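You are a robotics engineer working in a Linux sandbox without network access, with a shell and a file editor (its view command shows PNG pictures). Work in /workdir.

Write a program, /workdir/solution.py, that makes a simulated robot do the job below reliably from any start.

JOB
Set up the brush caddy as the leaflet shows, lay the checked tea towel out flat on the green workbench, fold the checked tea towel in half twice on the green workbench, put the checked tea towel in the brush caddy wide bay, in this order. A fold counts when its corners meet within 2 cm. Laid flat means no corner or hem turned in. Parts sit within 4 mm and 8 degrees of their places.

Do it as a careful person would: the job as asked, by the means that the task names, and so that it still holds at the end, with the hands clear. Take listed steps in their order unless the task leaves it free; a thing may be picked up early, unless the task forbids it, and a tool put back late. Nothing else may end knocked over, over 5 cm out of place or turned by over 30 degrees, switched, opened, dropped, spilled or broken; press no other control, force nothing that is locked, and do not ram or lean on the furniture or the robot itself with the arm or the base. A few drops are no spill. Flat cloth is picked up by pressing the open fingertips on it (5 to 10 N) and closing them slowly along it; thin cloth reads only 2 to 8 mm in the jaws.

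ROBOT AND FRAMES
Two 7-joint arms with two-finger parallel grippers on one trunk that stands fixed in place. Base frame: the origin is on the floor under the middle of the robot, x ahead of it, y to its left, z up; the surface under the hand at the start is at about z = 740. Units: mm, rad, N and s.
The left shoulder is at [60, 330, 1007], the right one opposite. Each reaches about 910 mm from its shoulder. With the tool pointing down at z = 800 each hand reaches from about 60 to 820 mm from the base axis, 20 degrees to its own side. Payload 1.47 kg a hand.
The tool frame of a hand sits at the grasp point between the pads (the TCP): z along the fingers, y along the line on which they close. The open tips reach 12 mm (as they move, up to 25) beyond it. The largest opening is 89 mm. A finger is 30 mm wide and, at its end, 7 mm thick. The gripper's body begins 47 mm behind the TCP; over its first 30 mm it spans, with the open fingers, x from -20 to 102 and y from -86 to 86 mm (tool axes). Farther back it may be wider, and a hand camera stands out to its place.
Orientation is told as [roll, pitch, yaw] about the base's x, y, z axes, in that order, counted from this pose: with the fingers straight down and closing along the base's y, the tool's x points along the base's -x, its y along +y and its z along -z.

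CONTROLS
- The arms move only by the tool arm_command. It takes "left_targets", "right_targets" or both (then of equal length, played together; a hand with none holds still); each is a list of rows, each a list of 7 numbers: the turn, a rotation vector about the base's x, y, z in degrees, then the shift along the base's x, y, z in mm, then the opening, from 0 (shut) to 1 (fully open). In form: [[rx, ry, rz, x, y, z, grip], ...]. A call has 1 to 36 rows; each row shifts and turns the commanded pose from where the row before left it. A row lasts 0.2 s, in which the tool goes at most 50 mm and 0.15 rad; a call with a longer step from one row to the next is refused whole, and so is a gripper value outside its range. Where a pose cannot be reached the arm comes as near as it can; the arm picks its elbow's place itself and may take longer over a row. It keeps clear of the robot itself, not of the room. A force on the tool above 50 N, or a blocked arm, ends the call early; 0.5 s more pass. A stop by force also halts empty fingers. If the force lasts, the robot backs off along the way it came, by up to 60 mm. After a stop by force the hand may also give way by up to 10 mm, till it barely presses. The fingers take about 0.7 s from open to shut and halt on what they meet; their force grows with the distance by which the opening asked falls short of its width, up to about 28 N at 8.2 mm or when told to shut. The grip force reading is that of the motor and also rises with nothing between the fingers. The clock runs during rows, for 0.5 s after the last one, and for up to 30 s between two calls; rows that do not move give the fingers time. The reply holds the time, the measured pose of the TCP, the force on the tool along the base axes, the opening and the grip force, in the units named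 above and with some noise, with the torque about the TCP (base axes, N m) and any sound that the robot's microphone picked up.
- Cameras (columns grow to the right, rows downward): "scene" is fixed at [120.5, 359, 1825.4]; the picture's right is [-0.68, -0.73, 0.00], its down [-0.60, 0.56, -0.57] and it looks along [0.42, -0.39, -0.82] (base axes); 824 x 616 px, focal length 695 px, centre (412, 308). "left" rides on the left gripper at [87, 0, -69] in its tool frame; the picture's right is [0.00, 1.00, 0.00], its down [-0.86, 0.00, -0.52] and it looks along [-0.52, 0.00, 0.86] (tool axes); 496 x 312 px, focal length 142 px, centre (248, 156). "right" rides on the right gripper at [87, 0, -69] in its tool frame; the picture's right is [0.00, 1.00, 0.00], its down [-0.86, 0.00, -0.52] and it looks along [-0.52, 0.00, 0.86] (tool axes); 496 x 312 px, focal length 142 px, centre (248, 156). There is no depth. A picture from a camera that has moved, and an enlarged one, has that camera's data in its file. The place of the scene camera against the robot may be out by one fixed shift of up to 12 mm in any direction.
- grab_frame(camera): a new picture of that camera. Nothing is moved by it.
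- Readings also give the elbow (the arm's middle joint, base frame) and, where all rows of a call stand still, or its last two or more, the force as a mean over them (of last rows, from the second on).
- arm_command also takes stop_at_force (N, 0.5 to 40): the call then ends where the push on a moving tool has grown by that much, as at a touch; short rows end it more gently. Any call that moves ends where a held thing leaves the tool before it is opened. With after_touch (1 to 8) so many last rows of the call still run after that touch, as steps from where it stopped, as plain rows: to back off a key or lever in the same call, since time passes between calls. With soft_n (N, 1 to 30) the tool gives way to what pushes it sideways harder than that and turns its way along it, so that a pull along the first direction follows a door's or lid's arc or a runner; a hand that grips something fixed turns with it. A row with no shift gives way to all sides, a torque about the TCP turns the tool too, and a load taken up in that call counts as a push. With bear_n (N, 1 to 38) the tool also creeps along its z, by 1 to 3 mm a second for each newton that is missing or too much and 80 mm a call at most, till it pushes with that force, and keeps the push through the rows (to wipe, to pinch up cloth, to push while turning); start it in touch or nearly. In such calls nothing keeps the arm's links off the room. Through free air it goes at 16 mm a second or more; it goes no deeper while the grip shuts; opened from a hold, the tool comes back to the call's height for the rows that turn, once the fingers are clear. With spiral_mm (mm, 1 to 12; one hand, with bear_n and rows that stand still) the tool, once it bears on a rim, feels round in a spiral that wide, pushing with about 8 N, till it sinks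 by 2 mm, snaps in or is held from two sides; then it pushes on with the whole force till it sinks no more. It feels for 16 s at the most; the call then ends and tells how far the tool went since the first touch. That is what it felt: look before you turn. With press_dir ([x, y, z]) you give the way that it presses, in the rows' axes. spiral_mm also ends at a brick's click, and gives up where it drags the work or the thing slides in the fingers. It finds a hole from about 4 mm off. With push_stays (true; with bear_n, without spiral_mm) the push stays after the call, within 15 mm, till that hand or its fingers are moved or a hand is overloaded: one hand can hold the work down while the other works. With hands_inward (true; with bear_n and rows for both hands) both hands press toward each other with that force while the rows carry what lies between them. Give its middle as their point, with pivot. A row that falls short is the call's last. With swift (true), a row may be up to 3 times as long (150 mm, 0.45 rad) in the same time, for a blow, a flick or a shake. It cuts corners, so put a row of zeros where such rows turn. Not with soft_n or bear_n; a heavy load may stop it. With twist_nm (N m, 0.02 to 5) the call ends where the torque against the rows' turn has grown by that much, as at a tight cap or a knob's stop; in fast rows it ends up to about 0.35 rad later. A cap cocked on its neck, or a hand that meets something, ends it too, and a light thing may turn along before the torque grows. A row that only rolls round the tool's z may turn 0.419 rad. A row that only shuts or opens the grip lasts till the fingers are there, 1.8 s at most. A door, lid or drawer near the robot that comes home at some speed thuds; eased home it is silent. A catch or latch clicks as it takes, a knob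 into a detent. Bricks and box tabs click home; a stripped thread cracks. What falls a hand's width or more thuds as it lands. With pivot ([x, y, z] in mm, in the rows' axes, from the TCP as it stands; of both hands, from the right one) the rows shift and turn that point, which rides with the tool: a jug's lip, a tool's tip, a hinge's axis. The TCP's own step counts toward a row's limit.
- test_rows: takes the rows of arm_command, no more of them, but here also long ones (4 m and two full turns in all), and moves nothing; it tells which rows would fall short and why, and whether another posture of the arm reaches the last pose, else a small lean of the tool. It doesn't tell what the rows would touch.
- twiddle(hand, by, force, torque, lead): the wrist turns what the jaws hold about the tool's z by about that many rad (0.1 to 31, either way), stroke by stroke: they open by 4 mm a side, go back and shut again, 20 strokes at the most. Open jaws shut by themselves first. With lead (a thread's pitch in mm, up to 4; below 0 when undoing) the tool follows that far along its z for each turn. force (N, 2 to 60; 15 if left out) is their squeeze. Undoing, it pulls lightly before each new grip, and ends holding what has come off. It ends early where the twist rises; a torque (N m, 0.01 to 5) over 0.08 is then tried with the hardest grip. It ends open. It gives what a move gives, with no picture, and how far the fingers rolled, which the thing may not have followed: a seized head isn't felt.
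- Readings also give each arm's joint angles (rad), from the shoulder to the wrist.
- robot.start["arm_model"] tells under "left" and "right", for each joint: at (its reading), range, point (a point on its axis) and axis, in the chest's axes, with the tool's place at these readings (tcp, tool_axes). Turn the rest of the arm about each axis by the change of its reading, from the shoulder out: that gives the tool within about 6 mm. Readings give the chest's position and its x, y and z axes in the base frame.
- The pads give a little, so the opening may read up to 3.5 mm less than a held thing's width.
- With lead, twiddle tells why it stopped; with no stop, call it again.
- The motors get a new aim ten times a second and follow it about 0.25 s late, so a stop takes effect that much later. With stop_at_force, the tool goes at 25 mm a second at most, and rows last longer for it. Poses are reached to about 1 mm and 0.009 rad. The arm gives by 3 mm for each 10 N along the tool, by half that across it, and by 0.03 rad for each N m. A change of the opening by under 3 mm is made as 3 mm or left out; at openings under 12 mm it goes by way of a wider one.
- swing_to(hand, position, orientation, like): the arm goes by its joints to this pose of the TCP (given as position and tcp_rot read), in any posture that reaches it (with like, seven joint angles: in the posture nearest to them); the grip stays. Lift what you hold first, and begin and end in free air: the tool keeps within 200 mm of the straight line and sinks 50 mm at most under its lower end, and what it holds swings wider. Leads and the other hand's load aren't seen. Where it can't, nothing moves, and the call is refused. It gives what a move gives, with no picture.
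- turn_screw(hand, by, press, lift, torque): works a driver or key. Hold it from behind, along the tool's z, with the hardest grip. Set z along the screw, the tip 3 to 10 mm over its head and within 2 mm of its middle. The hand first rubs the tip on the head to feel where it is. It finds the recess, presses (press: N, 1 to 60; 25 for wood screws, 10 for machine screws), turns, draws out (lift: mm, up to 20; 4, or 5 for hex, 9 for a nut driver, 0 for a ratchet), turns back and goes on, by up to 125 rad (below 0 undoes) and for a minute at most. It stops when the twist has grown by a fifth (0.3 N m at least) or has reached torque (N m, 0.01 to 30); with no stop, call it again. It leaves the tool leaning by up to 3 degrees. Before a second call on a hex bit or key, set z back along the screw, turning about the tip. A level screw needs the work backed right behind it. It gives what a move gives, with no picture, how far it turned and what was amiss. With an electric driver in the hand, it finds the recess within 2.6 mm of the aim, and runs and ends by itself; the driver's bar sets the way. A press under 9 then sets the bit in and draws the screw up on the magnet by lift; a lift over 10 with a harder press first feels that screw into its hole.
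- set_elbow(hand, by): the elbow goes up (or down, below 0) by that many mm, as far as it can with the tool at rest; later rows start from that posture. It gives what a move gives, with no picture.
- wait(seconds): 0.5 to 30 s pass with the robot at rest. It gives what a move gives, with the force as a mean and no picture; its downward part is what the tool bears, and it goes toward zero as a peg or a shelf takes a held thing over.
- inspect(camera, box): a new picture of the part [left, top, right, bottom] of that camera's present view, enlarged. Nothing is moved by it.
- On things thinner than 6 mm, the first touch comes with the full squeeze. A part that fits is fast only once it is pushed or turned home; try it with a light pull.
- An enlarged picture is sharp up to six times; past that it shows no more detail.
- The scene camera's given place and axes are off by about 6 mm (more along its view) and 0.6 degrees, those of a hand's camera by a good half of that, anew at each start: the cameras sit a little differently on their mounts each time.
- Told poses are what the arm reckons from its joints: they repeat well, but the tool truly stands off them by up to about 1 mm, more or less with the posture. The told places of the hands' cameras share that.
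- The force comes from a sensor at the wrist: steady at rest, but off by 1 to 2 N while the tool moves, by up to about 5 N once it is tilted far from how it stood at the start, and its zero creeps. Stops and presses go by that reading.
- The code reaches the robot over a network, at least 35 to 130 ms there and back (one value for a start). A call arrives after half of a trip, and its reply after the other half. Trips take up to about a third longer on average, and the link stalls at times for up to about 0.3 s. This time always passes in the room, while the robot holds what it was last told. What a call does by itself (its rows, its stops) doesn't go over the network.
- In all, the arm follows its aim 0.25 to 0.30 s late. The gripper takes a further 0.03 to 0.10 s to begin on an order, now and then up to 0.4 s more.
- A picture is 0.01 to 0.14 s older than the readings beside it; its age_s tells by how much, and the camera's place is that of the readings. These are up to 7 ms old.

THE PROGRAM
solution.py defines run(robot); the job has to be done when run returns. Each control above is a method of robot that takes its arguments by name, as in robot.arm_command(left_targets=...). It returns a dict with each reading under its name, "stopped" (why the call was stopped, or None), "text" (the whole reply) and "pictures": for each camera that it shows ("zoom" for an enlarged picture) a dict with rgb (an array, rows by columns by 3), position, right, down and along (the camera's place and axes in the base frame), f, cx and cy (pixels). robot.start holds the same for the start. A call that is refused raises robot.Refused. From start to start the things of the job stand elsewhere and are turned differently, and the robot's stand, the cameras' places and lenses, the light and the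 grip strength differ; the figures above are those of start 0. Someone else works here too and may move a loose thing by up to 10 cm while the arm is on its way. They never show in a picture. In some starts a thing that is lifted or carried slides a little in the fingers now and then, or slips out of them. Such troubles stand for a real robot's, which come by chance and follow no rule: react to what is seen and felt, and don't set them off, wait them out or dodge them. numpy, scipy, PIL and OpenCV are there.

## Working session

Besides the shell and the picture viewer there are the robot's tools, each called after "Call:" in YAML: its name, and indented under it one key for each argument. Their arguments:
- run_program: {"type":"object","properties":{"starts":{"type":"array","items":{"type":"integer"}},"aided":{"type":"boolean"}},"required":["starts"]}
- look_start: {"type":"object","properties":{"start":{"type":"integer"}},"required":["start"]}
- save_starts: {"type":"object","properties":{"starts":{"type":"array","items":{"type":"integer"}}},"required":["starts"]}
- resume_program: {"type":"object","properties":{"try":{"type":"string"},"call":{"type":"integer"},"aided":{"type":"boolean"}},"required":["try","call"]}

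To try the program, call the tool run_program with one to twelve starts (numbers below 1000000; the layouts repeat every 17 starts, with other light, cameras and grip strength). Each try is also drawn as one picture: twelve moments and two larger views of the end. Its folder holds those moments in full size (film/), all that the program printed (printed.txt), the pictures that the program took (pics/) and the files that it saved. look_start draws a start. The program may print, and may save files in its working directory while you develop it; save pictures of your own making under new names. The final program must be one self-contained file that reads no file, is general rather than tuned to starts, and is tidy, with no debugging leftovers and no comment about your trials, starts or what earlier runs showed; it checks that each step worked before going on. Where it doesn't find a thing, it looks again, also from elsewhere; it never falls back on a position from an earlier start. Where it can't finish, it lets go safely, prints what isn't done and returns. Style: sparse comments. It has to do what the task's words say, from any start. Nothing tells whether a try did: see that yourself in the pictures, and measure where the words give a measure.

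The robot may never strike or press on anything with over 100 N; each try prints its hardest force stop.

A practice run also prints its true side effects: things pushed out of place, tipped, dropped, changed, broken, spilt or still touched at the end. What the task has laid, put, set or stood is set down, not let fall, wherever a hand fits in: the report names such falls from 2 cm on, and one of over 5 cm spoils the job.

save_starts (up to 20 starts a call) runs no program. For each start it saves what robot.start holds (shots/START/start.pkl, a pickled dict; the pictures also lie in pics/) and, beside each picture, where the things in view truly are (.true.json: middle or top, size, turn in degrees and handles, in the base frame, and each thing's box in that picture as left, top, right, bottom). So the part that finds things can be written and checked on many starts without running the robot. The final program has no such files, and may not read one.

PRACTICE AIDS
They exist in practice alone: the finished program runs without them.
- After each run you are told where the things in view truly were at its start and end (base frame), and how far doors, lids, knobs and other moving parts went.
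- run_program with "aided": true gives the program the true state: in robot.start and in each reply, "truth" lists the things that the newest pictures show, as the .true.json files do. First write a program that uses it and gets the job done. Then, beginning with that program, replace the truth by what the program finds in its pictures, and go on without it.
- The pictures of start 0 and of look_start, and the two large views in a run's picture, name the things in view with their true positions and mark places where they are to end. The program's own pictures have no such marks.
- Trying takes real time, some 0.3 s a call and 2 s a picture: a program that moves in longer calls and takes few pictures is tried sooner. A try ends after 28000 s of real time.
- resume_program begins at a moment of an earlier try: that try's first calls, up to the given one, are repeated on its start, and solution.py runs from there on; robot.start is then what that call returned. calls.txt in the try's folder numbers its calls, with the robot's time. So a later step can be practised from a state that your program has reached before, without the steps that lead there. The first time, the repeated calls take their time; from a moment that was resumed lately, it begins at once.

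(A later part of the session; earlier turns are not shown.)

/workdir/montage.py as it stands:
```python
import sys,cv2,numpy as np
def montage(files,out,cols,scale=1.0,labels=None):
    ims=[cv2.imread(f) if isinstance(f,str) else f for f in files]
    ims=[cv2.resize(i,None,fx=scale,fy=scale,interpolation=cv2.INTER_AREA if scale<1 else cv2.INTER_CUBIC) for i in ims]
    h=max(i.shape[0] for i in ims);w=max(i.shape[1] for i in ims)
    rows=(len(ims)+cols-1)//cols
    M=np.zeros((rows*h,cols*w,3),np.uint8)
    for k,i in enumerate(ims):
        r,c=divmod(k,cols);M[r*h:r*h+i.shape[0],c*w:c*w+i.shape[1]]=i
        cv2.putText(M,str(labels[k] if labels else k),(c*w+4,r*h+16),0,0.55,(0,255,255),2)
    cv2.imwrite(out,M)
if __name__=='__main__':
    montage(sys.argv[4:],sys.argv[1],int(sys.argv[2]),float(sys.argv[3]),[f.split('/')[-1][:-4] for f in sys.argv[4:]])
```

View /workdir/tmp/m0.png

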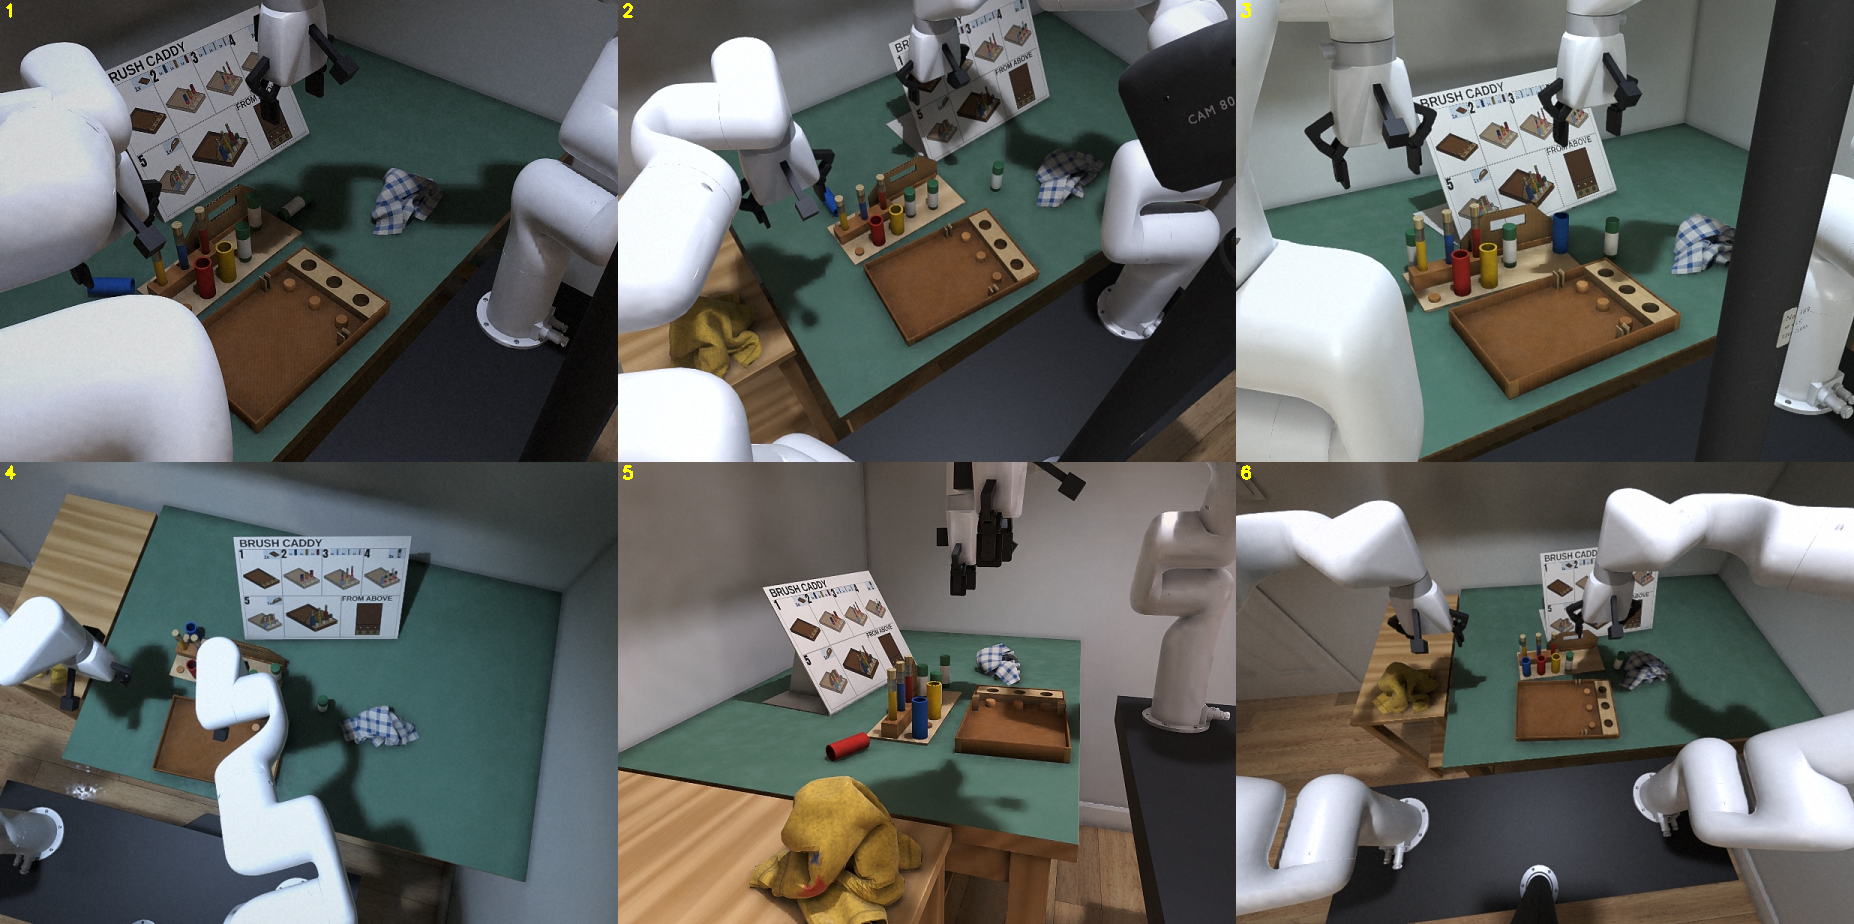

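View /workdir/tmp/m1.png

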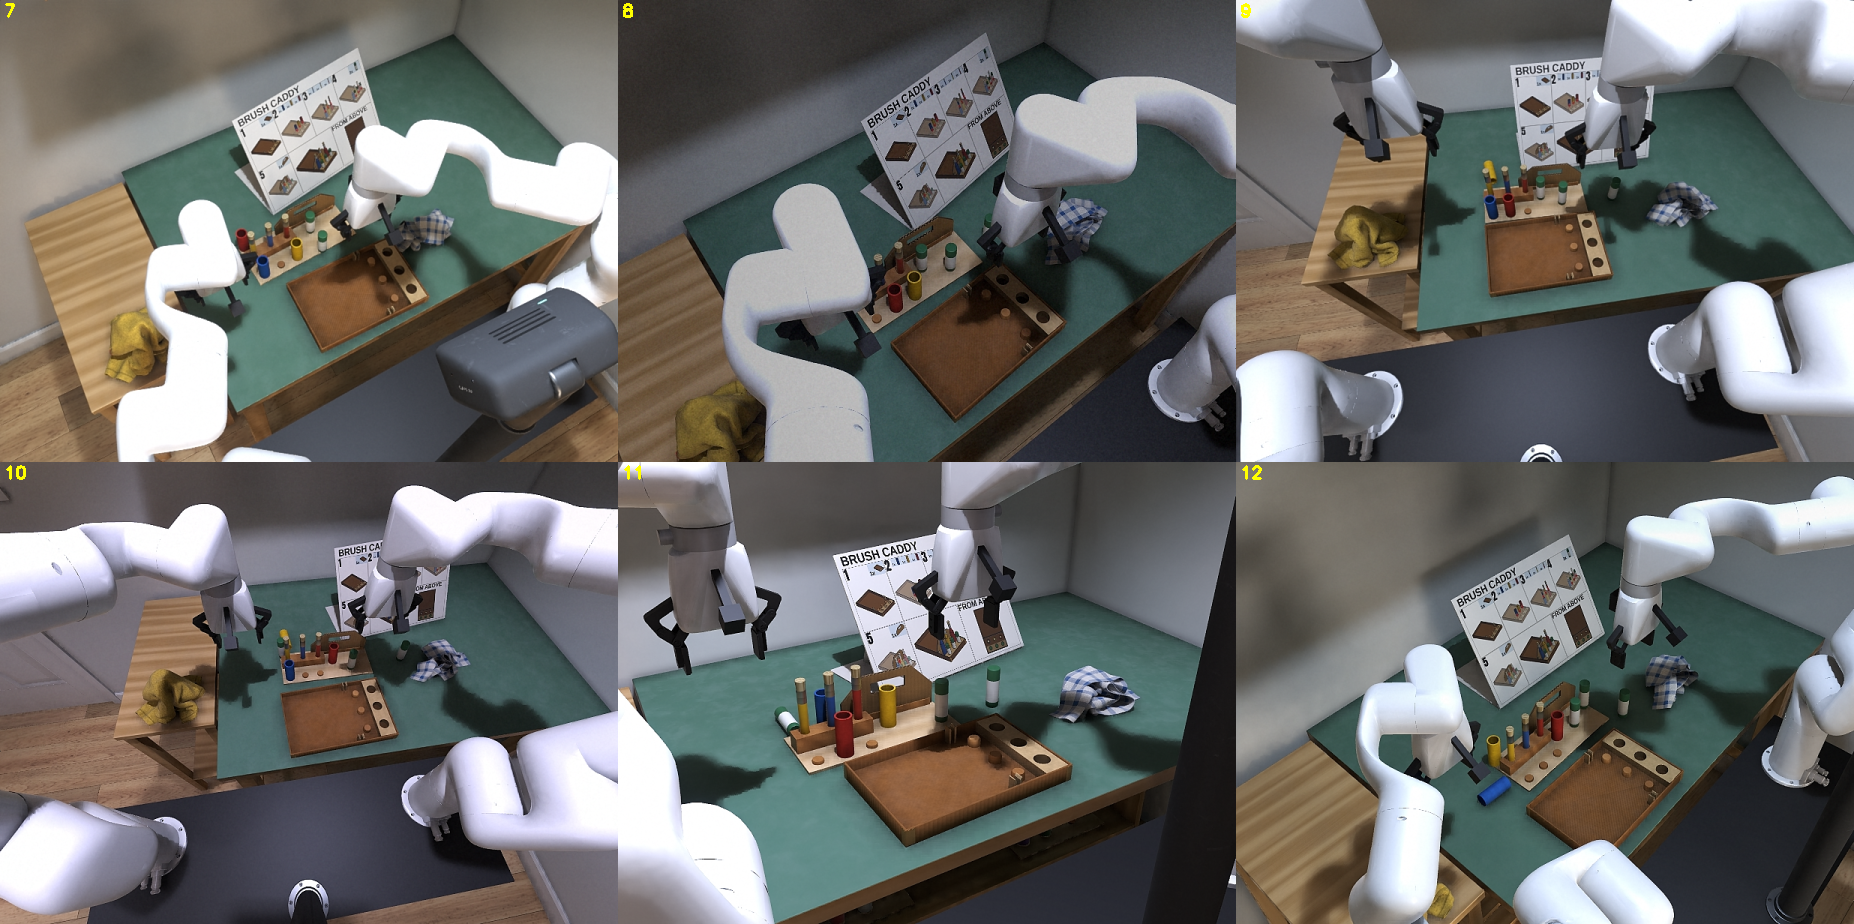

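View /workdir/tmp/m2.png

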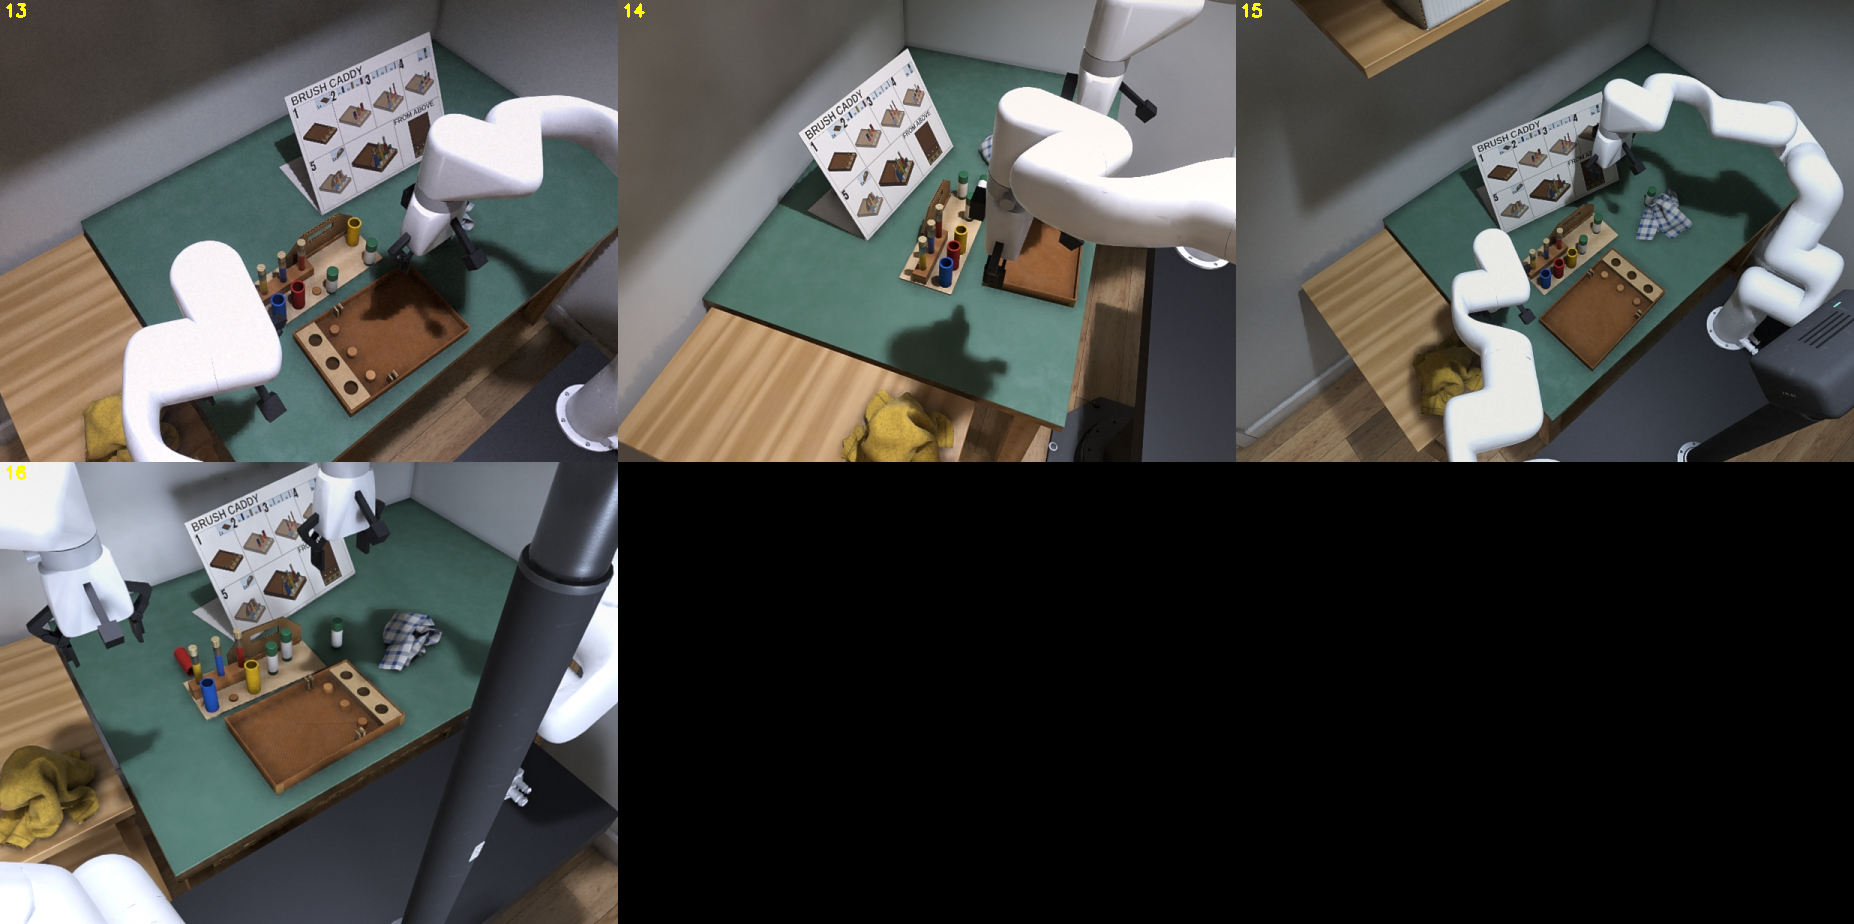

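```bash
cd /workdir; cat > solution.py <<'E'
import numpy as np, cv2
def run(robot):
    print([k for k in dir(robot) if not k.startswith('_')])
    for box in ([305,90,555,245],[315,110,435,175],[425,110,545,175],[315,170,435,240],[425,170,545,240],[375,172,465,240],[460,172,540,240]):
        r=robot.inspect(camera='scene',box=box)
        print(r['text'], {k:v for k,v in r['pictures']['zoom'].items() if k!='rgb'}, r['pictures']['zoom']['rgb'].shape, list(r.keys()))
    r=robot.inspect(camera='right',box=[148,56,348,206])
    print(r['text'], {k:v for k,v in r['pictures']['zoom'].items() if k!='rgb'}, r['pictures']['zoom']['rgb'].shape)
    r=robot.inspect(camera='right',box=[0,0,496,312])
    print(r['text'], {k:v for k,v in r['pictures']['zoom'].items() if k!='rgb'}, r['pictures']['zoom']['rgb'].shape)
    r=robot.arm_command(right_targets=[[0,0,0,0,-30,0,1]]*5)
    print(r['text'], list(r.keys()), list(r['pictures'].keys()))
    r=robot.grab_frame(camera='scene')
    print(r['text'], list(r.keys()), list(r['pictures'].keys()))
    r=robot.test_rows(right_targets=[[0,0,0,0,-300,-200,1],[0,0,0,900,0,0,1]])
    print(r)
    r=robot.wait(seconds=0.5)
    print(r['text'], list(r.keys()))
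E
```

```text
(no output)
```

Call:
run_program:
  starts: [4]
  aided: true

```text
start 4: the program ran to its end; ended at 3 s after 13 calls; force stops 0; side effects: none; picture: runs/002_start4/film.png
truly, at the start (base frame, mm): brush caddy middle [385.0, -44.0, 760.0], turned -87.0 degrees; caddy handle middle [638.0, -50.0, 791.0], turned -91.0 degrees; red tube middle [553.0, 78.0, 783.0], turned -91.0 degrees; red stencil brush middle [606.0, 27.0, 811.0], turned -91.0 degrees; paste stick middle [567.0, -82.0, 787.0], turned 87.0 degrees; yellow tube middle [552.0, 28.0, 783.0], turned -91.0 degrees; yellow stencil brush middle [608.0, 127.0, 811.0], turned -91.0 degrees; paste stick middle [598.0, -132.0, 787.0], turned -86.0 degrees; blue tube middle [652.0, 114.0, 783.0], turned -35.0 degrees; blue stencil brush middle [607.0, 77.0, 811.0], turned -91.0 degrees; paste stick middle [546.0, -270.0, 781.0], turned -51.0 degrees; checked tea towel middle [530.0, -431.0, 764.0], its own corners [[520.0, -322.0, 741.0], [489.0, -436.0, 741.0], [532.0, -534.0, 741.0], [507.0, -369.0, 771.0]], 16% lying open; green workbench top [648.0, -248.0, 740.0], turned -90.0 degrees; brush caddy wide bay top [383.0, 11.0, 748.0], turned -87.0 degrees; brush board middle [592.0, 3.0, 758.0], turned -91.0 degrees; small yellow t-shirt middle [519.0, 487.0, 772.0], its own corners (two of the hem, then the upper outer ends) [[428.0, 457.0, 746.0], [515.0, 449.0, 742.0], [593.0, 416.0, 743.0], [487.0, 582.0, 741.0]], the middle of its top edge [608.0, 533.0, 747.0], 23% lying open
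truly, at the end (base frame, mm): brush caddy middle [385.0, -44.0, 760.0], turned -87.0 degrees; caddy handle middle [638.0, -50.0, 791.0], turned -91.0 degrees; red tube middle [553.0, 78.0, 783.0], turned -91.0 degrees; red stencil brush middle [606.0, 27.0, 811.0], turned -91.0 degrees; paste stick middle [567.0, -82.0, 787.0], turned 87.0 degrees; yellow tube middle [552.0, 28.0, 783.0], turned -91.0 degrees; yellow stencil brush middle [608.0, 127.0, 811.0], turned -91.0 degrees; paste stick middle [598.0, -132.0, 787.0], turned -86.0 degrees; blue tube middle [652.0, 114.0, 783.0], turned -35.0 degrees; blue stencil brush middle [607.0, 77.0, 811.0], turned -91.0 degrees; paste stick middle [546.0, -270.0, 781.0], turned -51.0 degrees; checked tea towel middle [530.0, -431.0, 764.0], its own corners [[520.0, -322.0, 741.0], [489.0, -436.0, 741.0], [532.0, -534.0, 741.0], [507.0, -369.0, 771.0]], 16% lying open; green workbench top [648.0, -248.0, 740.0], turned -90.0 degrees; brush caddy wide bay top [383.0, 11.0, 748.0], turned -87.0 degrees; brush board middle [592.0, 3.0, 758.0], turned -91.0 degrees; caddy leaflet middle [830.0, -194.0, 873.0], turned -75.0 degrees
0, 25.0, 82.0], 'yaw': -86.0, 'tilt': 0, 'foot_top_z': [746.0, 828.0]}, {'name': 'blue tube', 'centre': [652.0, 114.0, 783.0], 'size': [30.0, 29.0, 75.0], 'yaw': -35.0, 'tilt': 0, 'foot_top_z': [746.0, 821.0]}, {'name': 'blue stencil brush', 'centre': [607.0, 77.0, 811.0], 'size': [18.0, 18.0, 130.0], 'yaw': -91.0, 'tilt': 0, 'foot_top_z': [746.0, 876.0]}, {'name': 'paste stick', 'centre': [546.0, -270.0, 781.0], 'size': [25.0, 25.0, 82.0], 'yaw': -51.0, 'tilt': 0, 'foot_top_z': [740.0, 822.0]}, {'name': 'checked tea towel', 'centre': [530.0, -431.0, 764.0], 'corners': [[475.0, -354.0, 741.0], [532.0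, -534.0, 741.0], [566.0, -511.0, 745.0], [520.0, -322.0, 741.0]], 'top_z': 814.0, 'own_corners': [[520.0, -322.0, 741.0], [489.0, -436.0, 741.0], [532.0, -534.0, 741.0], [507.0, -369.0, 771.0]], 'lies_open': 0.16}, {'name': 'green workbench', 'top': [648.0, -248.0, 740.0], 'size': [1190.0, 790.0], 'yaw': -90.0}, {'name': 'brush caddy wide bay', 'top': [383.0, 11.0, 748.0], 'size': [188.0, 188.0], 'yaw': -87.0}, {'name': 'brush board', 'centre': [592.0, 3.0, 758.0], 'size': [300.0, 125.0, 36.0], 'yaw': -91.0, 'tilt': 0, 'foot_top_z': [740.0, 776.0]}, {'name': 'caddy leaflet', 'centre': [830.0, -194.0, 873.0], 'size': [420.0, 193.0, 265.0], 'yaw': -75.0, 'tilt': 0, 'foot_top_z': [740.0, 1005.0]}], 'pictures': {}}
clock: 3.4
left_position: [426.6, 179.2, 1035.0]
left_tcp_rot: [0.002, -0.002, -0.002]
left_wrist_force: [0.0, 0.0, 0.0]
left_mean force: [-0.04, 0.09, -0.03]
left_moment: [-0.01, 0.01, 0.0]
left_opening: 88.8
left_grip_force: 0.2
left_joint angles: [1.26, -0.394, -0.735, 2.124, -0.272, 1.326, -2.512]
left_elbow: [70.0, 414.2, 1292.1]
right_position: [450.9, -254.3, 980.8]
right_tcp_rot: [0.0, 0.0, 0.0]
right_wrist_force: [-0.4, 0.5, 0.0]
right_mean force: [-0.44, 0.21, 0.03]
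right_moment: [-0.07, -0.07, 0.0]
right_opening: 88.8
right_grip_force: 0.0
right_joint angles: [0.309, -0.248, -0.108, 2.258, -0.03, 1.129, -2.927]
right_elbow: [41.0, -341.9, 1303.9]
chest position: [-0.0, 0.1, 1007.1]
chest axes: [[1.0, 0.0, 0.0], [0.0, 1.0, 0.0], [0.0, 0.0, 1.0]] ['stopped', 'text', 'clock', 'left_position', 'left_tcp_rot', 'left_wrist_force', 'left_mean force', 'left_moment', 'left_opening', 'left_grip_force', 'left_joint angles', 'left_elbow', 'right_position', 'right_tcp_rot', 'right_wrist_force', 'right_mean force', 'right_moment', 'right_opening', 'right_grip_force', 'right_joint angles', 'right_elbow', 'chest position', 'chest axes', 'truth', 'pictures']
```

```bash
cd /workdir; ls -R runs/002_start4; cut -c1-400 runs/002_start4/printed.txt | head -90; cat runs/002_start4/calls.txt | cut -c1-200
```

```text
runs/002_start4:
calls.txt
film
film.png
pics
printed.txt
solution.py

runs/002_start4/film:
00_0s.png
01_0s.png
02_0s.png
03_2s.png
04_2s.png
05_2s.png
06_2s.png
07_2s.png
08_2s.png
09_3s.png
10_3s.png
11_3s.png

runs/002_start4/pics:
000_left.json
000_left.png
000_right.json
000_right.png
000_scene.json
000_scene.png
001_zoom.json
001_zoom.png
002_zoom.json
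002_zoom.png
003_zoom.json
003_zoom.png
004_zoom.json
004_zoom.png
005_zoom.json
005_zoom.png
006_zoom.json
006_zoom.png
007_zoom.json
007_zoom.png
008_zoom.json
008_zoom.png
009_zoom.json
009_zoom.png
011_scene.json
011_scene.png
['Refused', 'start']
3.30 times; it has an f, cx and cy of its own {'position': array([ 190.1, -335.4, 2056.2]), 'right': array([ 0.2609, -0.9654,  0.    ]), 'down': array([-0.9241, -0.2498, -0.2892]), 'along': array([ 0.2792,  0.0755, -0.9573]), 'f': 2253.9, 'cx': 352.7, 'cy': 771.1, 'age_s': 0.088} (616, 824, 3) ['stopped', 'text', '3.30 times; it has an f, cx and cy of its own', 'truth', 'pictures']
6.87 times; it has an f, cx and cy of its own {'position': array([ 190.1, -335.4, 2056.2]), 'right': array([ 0.2609, -0.9654,  0.    ]), 'down': array([-0.9241, -0.2498, -0.2892]), 'along': array([ 0.2792,  0.0755, -0.9573]), 'f': 4695.6, 'cx': 666.1, 'cy': 1444.4, 'age_s': 0.092} (616, 824, 3) ['stopped', 'text', '6.87 times; it has an f, cx and cy of its own', 'truth', 'pictures']
6.87 times; it has an f, cx and cy of its own {'position': array([ 190.1, -335.4, 2056.2]), 'right': array([ 0.2609, -0.9654,  0.    ]), 'down': array([-0.9241, -0.2498, -0.2892]), 'along': array([ 0.2792,  0.0755, -0.9573]), 'f': 4695.6, 'cx': -89.3, 'cy': 1444.4, 'age_s': 0.095} (616, 824, 3) ['stopped', 'text', '6.87 times; it has an f, cx and cy of its own', 'truth', 'pictures']
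6.87 times; it has an f, cx and cy of its own {'position': array([ 190.1, -335.4, 2056.2]), 'right': array([ 0.2609, -0.9654,  0.    ]), 'down': array([-0.9241, -0.2498, -0.2892]), 'along': array([ 0.2792,  0.0755, -0.9573]), 'f': 4695.6, 'cx': 666.1, 'cy': 1015.3, 'age_s': 0.099} (616, 824, 3) ['stopped', 'text', '6.87 times; it has an f, cx and cy of its own', 'truth', 'pictures']
6.87 times; it has an f, cx and cy of its own {'position': array([ 190.1, -335.4, 2056.2]), 'right': array([ 0.2609, -0.9654,  0.    ]), 'down': array([-0.9241, -0.2498, -0.2892]), 'along': array([ 0.2792,  0.0755, -0.9573]), 'f': 4695.6, 'cx': -89.3, 'cy': 1015.3, 'age_s': 0.093} (616, 824, 3) ['stopped', 'text', '6.87 times; it has an f, cx and cy of its own', 'truth', 'pictures']
9.06 times; it has an f, cx and cy of its own {'position': array([ 190.1, -335.4, 2056.2]), 'right': array([ 0.2609, -0.9654,  0.    ]), 'down': array([-0.9241, -0.2498, -0.2892]), 'along': array([ 0.2792,  0.0755, -0.9573]), 'f': 6194.6, 'cx': 339.5, 'cy': 1232.0, 'age_s': 0.096} (616, 824, 3) ['stopped', 'text', '9.06 times; it has an f, cx and cy of its own', 'truth', 'pictures']
9.06 times; it has an f, cx and cy of its own {'position': array([ 190.1, -335.4, 2056.2]), 'right': array([ 0.2609, -0.9654,  0.    ]), 'down': array([-0.9241, -0.2498, -0.2892]), 'along': array([ 0.2792,  0.0755, -0.9573]), 'f': 6194.6, 'cx': -385.2, 'cy': 1232.0, 'age_s': 0.09} (616, 824, 3) ['stopped', 'text', '9.06 times; it has an f, cx and cy of its own', 'truth', 'pictures']
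2.08 times; it has an f, cx and cy of its own {'position': array([ 364.8, -104.4, 1050.8]), 'right': array([0.e+00, 1.e+00, 1.e-04]), 'down': array([0.8563, 0.    , 0.5165]), 'along': array([ 0.5165,  0.    , -0.8563]), 'f': 294.5, 'cx': 248.0, 'cy': 208.0, 'age_s': 0.041} (312, 496, 3)
1.00 times; it has an f, cx and cy of its own {'position': array([ 364.8, -104.4, 1050.8]), 'right': array([0.e+00, 1.e+00, 1.e-04]), 'down': array([0.8563, 0.    , 0.5165]), 'along': array([ 0.5165,  0.    , -0.8563]), 'f': 141.6, 'cx': 248.0, 'cy': 156.0, 'age_s': 0.024} (312, 496, 3)
clock: 2.2
left_position: [426.5, 179.2, 1035.0]
left_tcp_rot: [0.002, -0.002, -0.002]
left_wrist_force: [-0.2, 0.1, -0.1]
left_moment: [-0.02, -0.02, 0.0]
left_opening: 88.8
left_grip_force: 0.2
left_joint angles: [1.26, -0.396, -0.735, 2.124, -0.272, 1.326, -2.512]
left_elbow: [70.0, 414.2, 1292.1]
right_position: [450.9, -254.5, 980.8]
right_tcp_rot: [0.002, 0.0, 0.002]
right_wrist_force: [-0.5, 0.0, 0.1]
right_moment: [-0.01, -0.08, 0.0]
right_opening: 88.8
right_grip_force: 0.0
right_joint angles: [0.309, -0.248, -0.11, 2.258, -0.028, 1.129, -2.929]
right_elbow: [41.0, -341.9, 1303.9]
right joints allow a turn about the tool's z of: [6.109, -0.175]
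chest position: [-0.0, 0.1, 1007.1]
chest axes: [[1.0, -0.0001, 0.0], [0.0001, 1.0, 0.0], [0.0, 0.0, 1.0]] ['stopped', 'text', 'clock', 'left_position', 'left_tcp_rot', 'left_wrist_force', 'left_moment', 'left_opening', 'left_grip_force', 'left_joint angles', 'left_elbow', 'right_position', 'right_tcp_rot', 'right_wrist_force', 'right_moment', 'right_opening', 'right_grip_force', 'right_joint angles', 'right_elbow', "right joints al
taken ['stopped', 'text', 'taken', 'truth', 'pictures'] ['scene']
{'stopped': None, 'text': 'right hand would fall short: row 2 (row 2: joint 7 at its end (1 is at the shoulder); short by 631.0 mm and 0.0 rad; no clear posture reaches the last pose from here)', 'right hand would fall short': 'row 2 (row 2: joint 7 at its end (1 is at the shoulder); short by 631.0 mm and 0.0 rad; no clear posture reaches the last pose from here)', 'truth': [{'name': 'brush caddy'
clock: 3.4
left_position: [426.6, 179.2, 1035.0]
left_tcp_rot: [0.002, -0.002, -0.002]
left_wrist_force: [0.0, 0.0, 0.0]
left_mean force: [-0.04, 0.09, -0.03]
left_moment: [-0.01, 0.01, 0.0]
left_opening: 88.8
left_grip_force: 0.2
left_joint angles: [1.26, -0.394, -0.735, 2.124, -0.272, 1.326, -2.512]
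left_elbow: [70.0, 414.2, 1292.1]
right_position: [450.9, -254.3, 980.8]
right_tcp_rot: [0.0, 0.0, 0.0]
right_wrist_force: [-0.4, 0.5, 0.0]
right_mean force: [-0.44, 0.21, 0.03]
right_moment: [-0.07, -0.07, 0.0]
right_opening: 88.8
right_grip_force: 0.0
right_joint angles: [0.309, -0.248, -0.108, 2.258, -0.03, 1.129, -2.927]
right_elbow: [41.0, -341.9, 1303.9]
chest position: [-0.0, 0.1, 1007.1]
chest axes: [[1.0, 0.0, 0.0], [0.0, 1.0, 0.0], [0.0, 0.0, 1.0]] ['stopped', 'text', 'clock', 'left_position', 'left_tcp_rot', 'left_wrist_force', 'left_mean force', 'left_moment', 'left_opening', 'left_grip_force', 'left_joint angles', 'left_elbow', 'right_position', 'right_tcp_rot', 'right_wrist_force', 'right_mean force', 'right_moment', 'right_opening', 'right_grip_force', 'right_joint angles',
1 0.1 s inspect
2 0.1 s inspect
3 0.2 s inspect
4 0.3 s inspect
5 0.3 s inspect
6 0.4 s inspect
7 0.5 s inspect
8 0.5 s inspect
9 0.6 s inspect
10 2.2 s arm_command
11 2.2 s grab_frame
12 2.3 s test_rows
13 3.4 s wait
```

View /workdir/runs/002_start4/film.png

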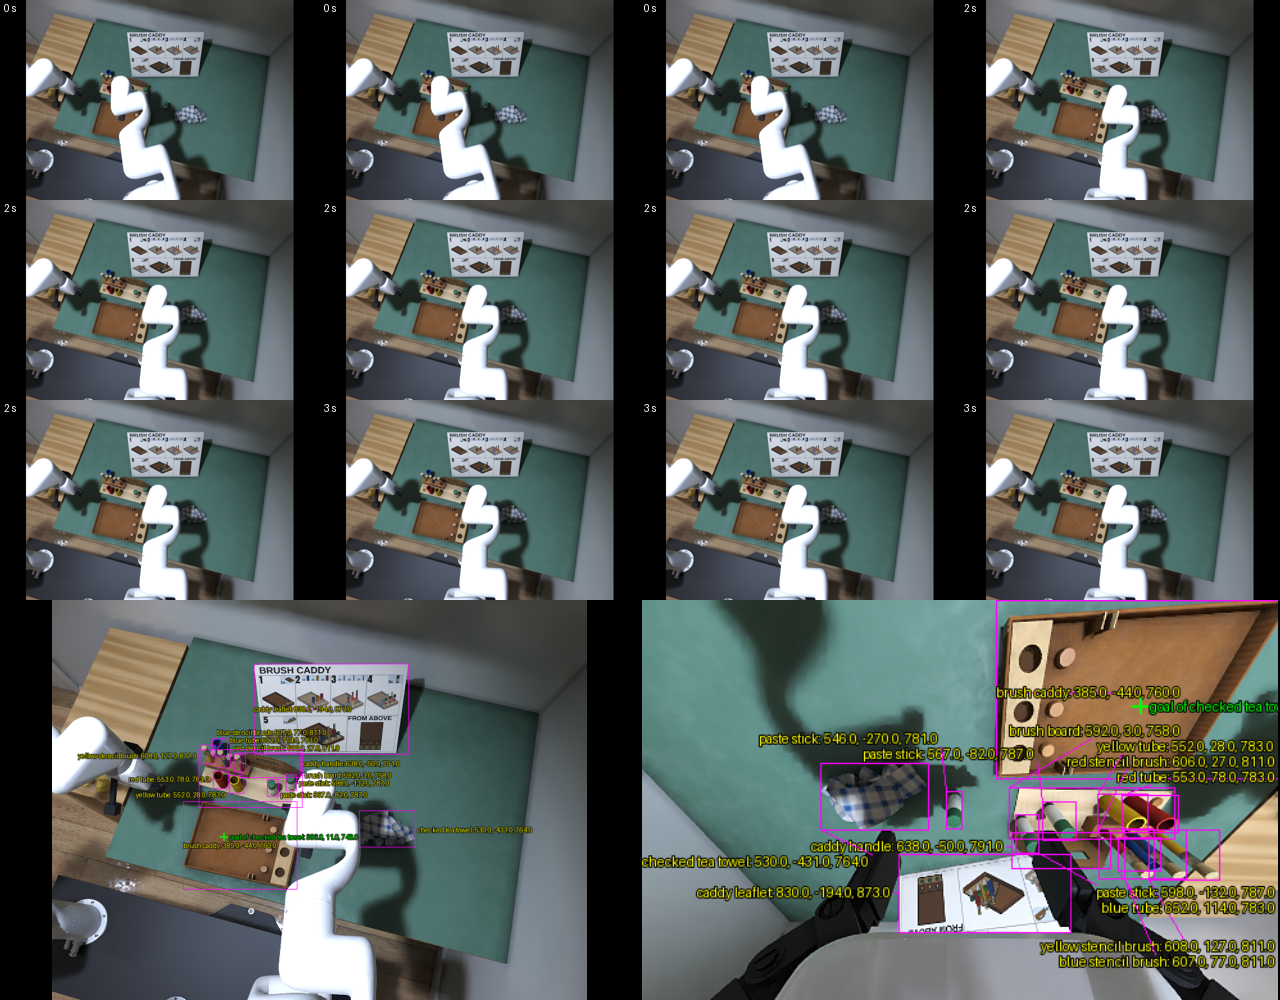

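```bash
cd /workdir; p=runs/002_start4/pics; python3 montage.py tmp/a.png 2 1.0 $p/002_zoom.png $p/003_zoom.png $p/004_zoom.png $p/005_zoom.png $p/006_zoom.png $p/007_zoom.png
```

```text
(no output)
```

View /workdir/tmp/a.png

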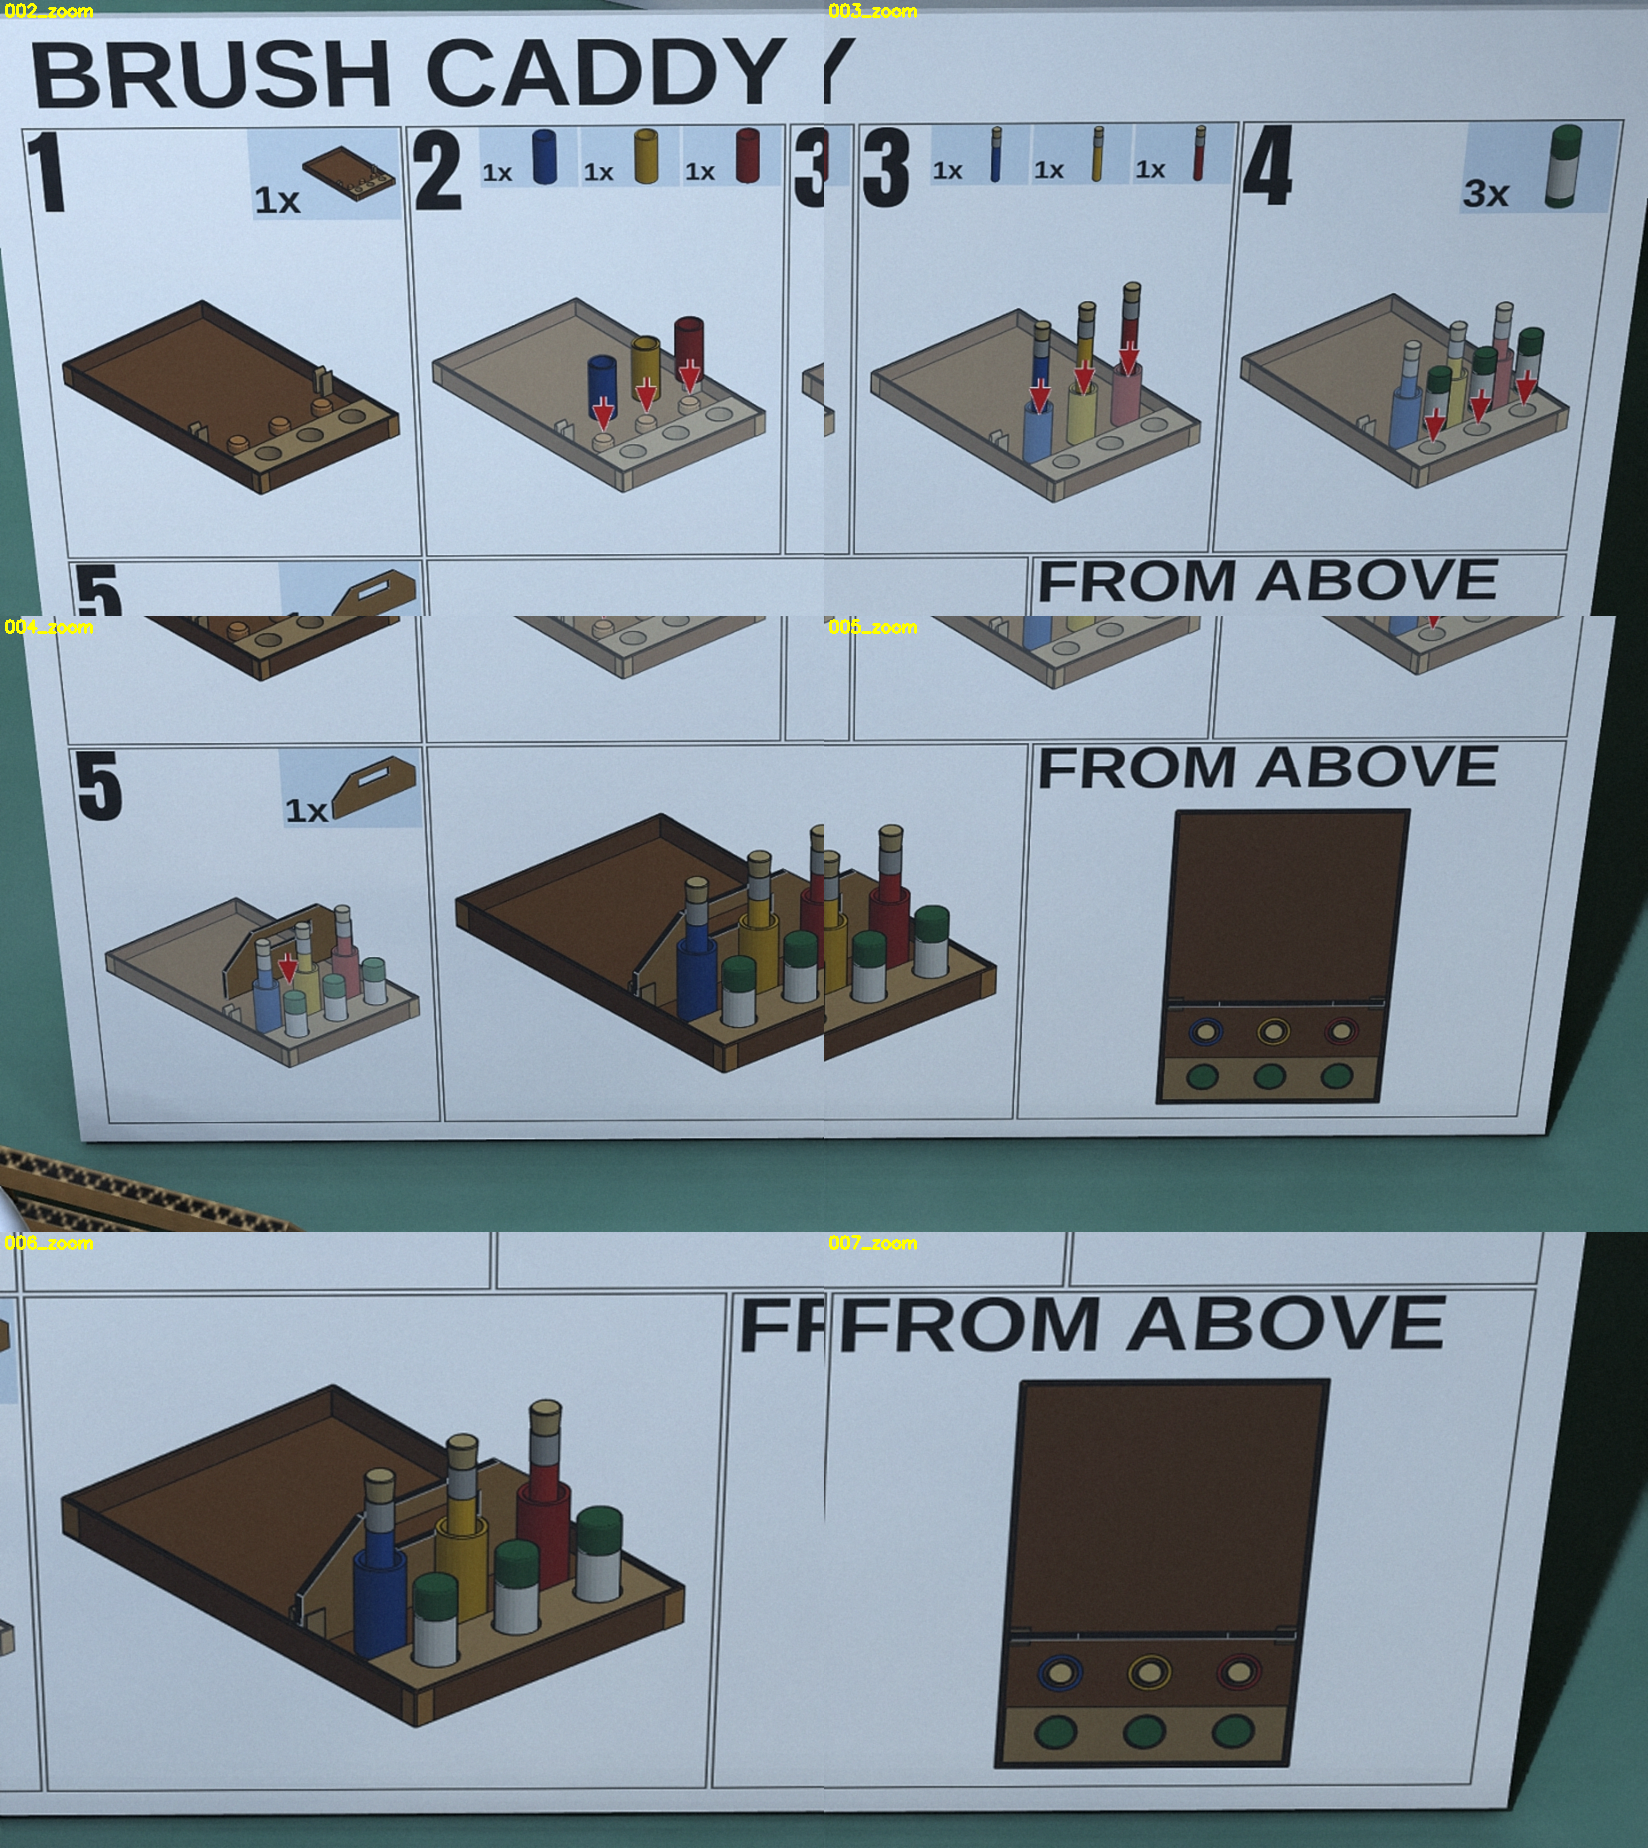

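```bash
mkdir -p /workdir/src /workdir/exp; cd /workdir; cat > exp/base0.py <<'E'
import time, pickle
import numpy as np, cv2
from scipy.spatial.transform import Rotation as Rot
R0=np.diag([-1.,1.,-1.])
def ori(yaw=0,pitch=0,roll=0):
    return Rot.from_euler('ZYX',[yaw,pitch,roll],degrees=True).as_matrix()@R0
class B:
    def __init__(s,robot):
        s.r=robot; s.last=robot.start; s.g={'left':1.,'right':1.}; s.t0=time.time()
        for h in s.g:
            s.g[h]=1. if s.last[h+'_opening']>85 else (0. if s.last[h+'_opening']<12 else s.last[h+'_opening']/89)
    def pos(s,h): return np.array(s.last[h+'_position'],float)
    def R(s,h): return Rot.from_euler('xyz',s.last[h+'_tcp_rot']).as_matrix()@R0
    def rows(s,h,p=None,R=None,g=None,v=40,w=7,n=None):
        p0,Ra=s.pos(h),s.R(h)
        d=np.zeros(3) if p is None else np.array(p,float)-p0
        rv=np.zeros(3) if R is None else Rot.from_matrix(R@Ra.T).as_rotvec(degrees=True)
        if g is not None: s.g[h]=g
        if n is None: n=max(1,int(np.ceil(max(np.linalg.norm(d)/v,np.linalg.norm(rv)/w))))
        return [[*(rv/n),*(d/n),s.g[h]] for _ in range(n)]
    def cmd(s,h,rows,**k):
        for i in range(0,len(rows),36):
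            t=time.time()
            r=s.r.arm_command(**{h+'_targets':[[float(x) for x in q] for q in rows[i:i+36]]},**k)
            s.last=r
            print(h,len(rows),'clk',r['clock'],'real %.1f'%(time.time()-t),r[h+'_position'],r[h+'_tcp_rot'],'F',r[h+'_wrist_force'],'open',r[h+'_opening'],r[h+'_grip_force'],r['stopped'],s.extra(r),flush=True)
            if r['stopped']: break
        return r
    def extra(s,r):
        return [l for l in r['text'].split('\n') if not l.startswith(('left_','right_','chest','clock')) and 'joints allow' not in l]
    def go(s,h,p=None,R=None,g=None,v=40,w=7,n=None,**k):
        return s.cmd(h,s.rows(h,p,R,g,v,w,n),**k)
    def swing(s,h,p,R,like=None):
        e=Rot.from_matrix(R@R0.T).as_euler('xyz')
        k={} if like is None else {'like':[float(x) for x in like]}
        r=s.r.swing_to(hand=h,position=[float(x) for x in p],orientation=[float(x) for x in e],**k); s.last=r
        print('swing',h,r['clock'],r[h+'_position'],r[h+'_tcp_rot'],r[h+'_joint angles'],r['stopped'],s.extra(r),flush=True)
    def pic(s,c,box=None):
        t=time.time()
        r=s.r.grab_frame(camera=c) if box is None else s.r.inspect(camera=c,box=[float(b) for b in box])
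        s.truth=r.get('truth',[])
        print('pic',c,'real %.1f'%(time.time()-t))
        return r['pictures'][c if box is None else 'zoom']
    def towel(s):
        for t in s.truth:
            if 'towel' in t['name']:
                print({k:v for k,v in t.items() if k not in('name','box')}); return t
        print('towel not seen')
def proj(c,P):
    d=np.asarray(P,float)-c['position']; z=d@c['along']
    return np.stack([c['cx']+c['f']*(d@c['right'])/z,c['cy']+c['f']*(d@c['down'])/z],-1)
def zoom_at(b,cam,c,P,half):
    u=proj(c,P); z=(np.asarray(P,float)-c['position'])@c['along']; r=c['f']*half/z
    H,W=c['rgb'].shape[:2]; ry=r*H/W
    return b.pic(cam,[max(0,u[0]-r),max(0,u[1]-ry),min(W,u[0]+r),min(H,u[1]+ry)])
E
cat > exp/e1.py <<'E'
def run(robot):
    b=B(robot)
    b.go('left',[350,250,1100])
    b.go('right',[420,-200,1000],ori(-60))
    c=b.pic('scene'); T=b.towel()
    zoom_at(b,'scene',c,T['centre'],150)
    zoom_at(b,'scene',c,[535,-74,780],200)
    zoom_at(b,'scene',c,[355,-150,760],130)
    b.go('right',[446,-494,1000],ori(-90))
    b.pic('right'); b.pic('right',[150,20,350,150])
    p=np.array(T['centre'])
    b.go('right',[p[0],p[1],800],g=0.6)
    b.go('right',[p[0],p[1],745],stop_at_force=5)
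    b.pic('right')
    b.go('right',g=0,n=4)
    b.pic('right')
    b.go('right',[p[0],p[1],1100])
    c=b.pic('scene'); b.towel(); b.pic('right')
    b.go('right',[p[0],p[1],1200])
    c=b.pic('scene'); b.towel()
E
cat exp/base0.py exp/e1.py > solution.py
```

```text
(no output)
```

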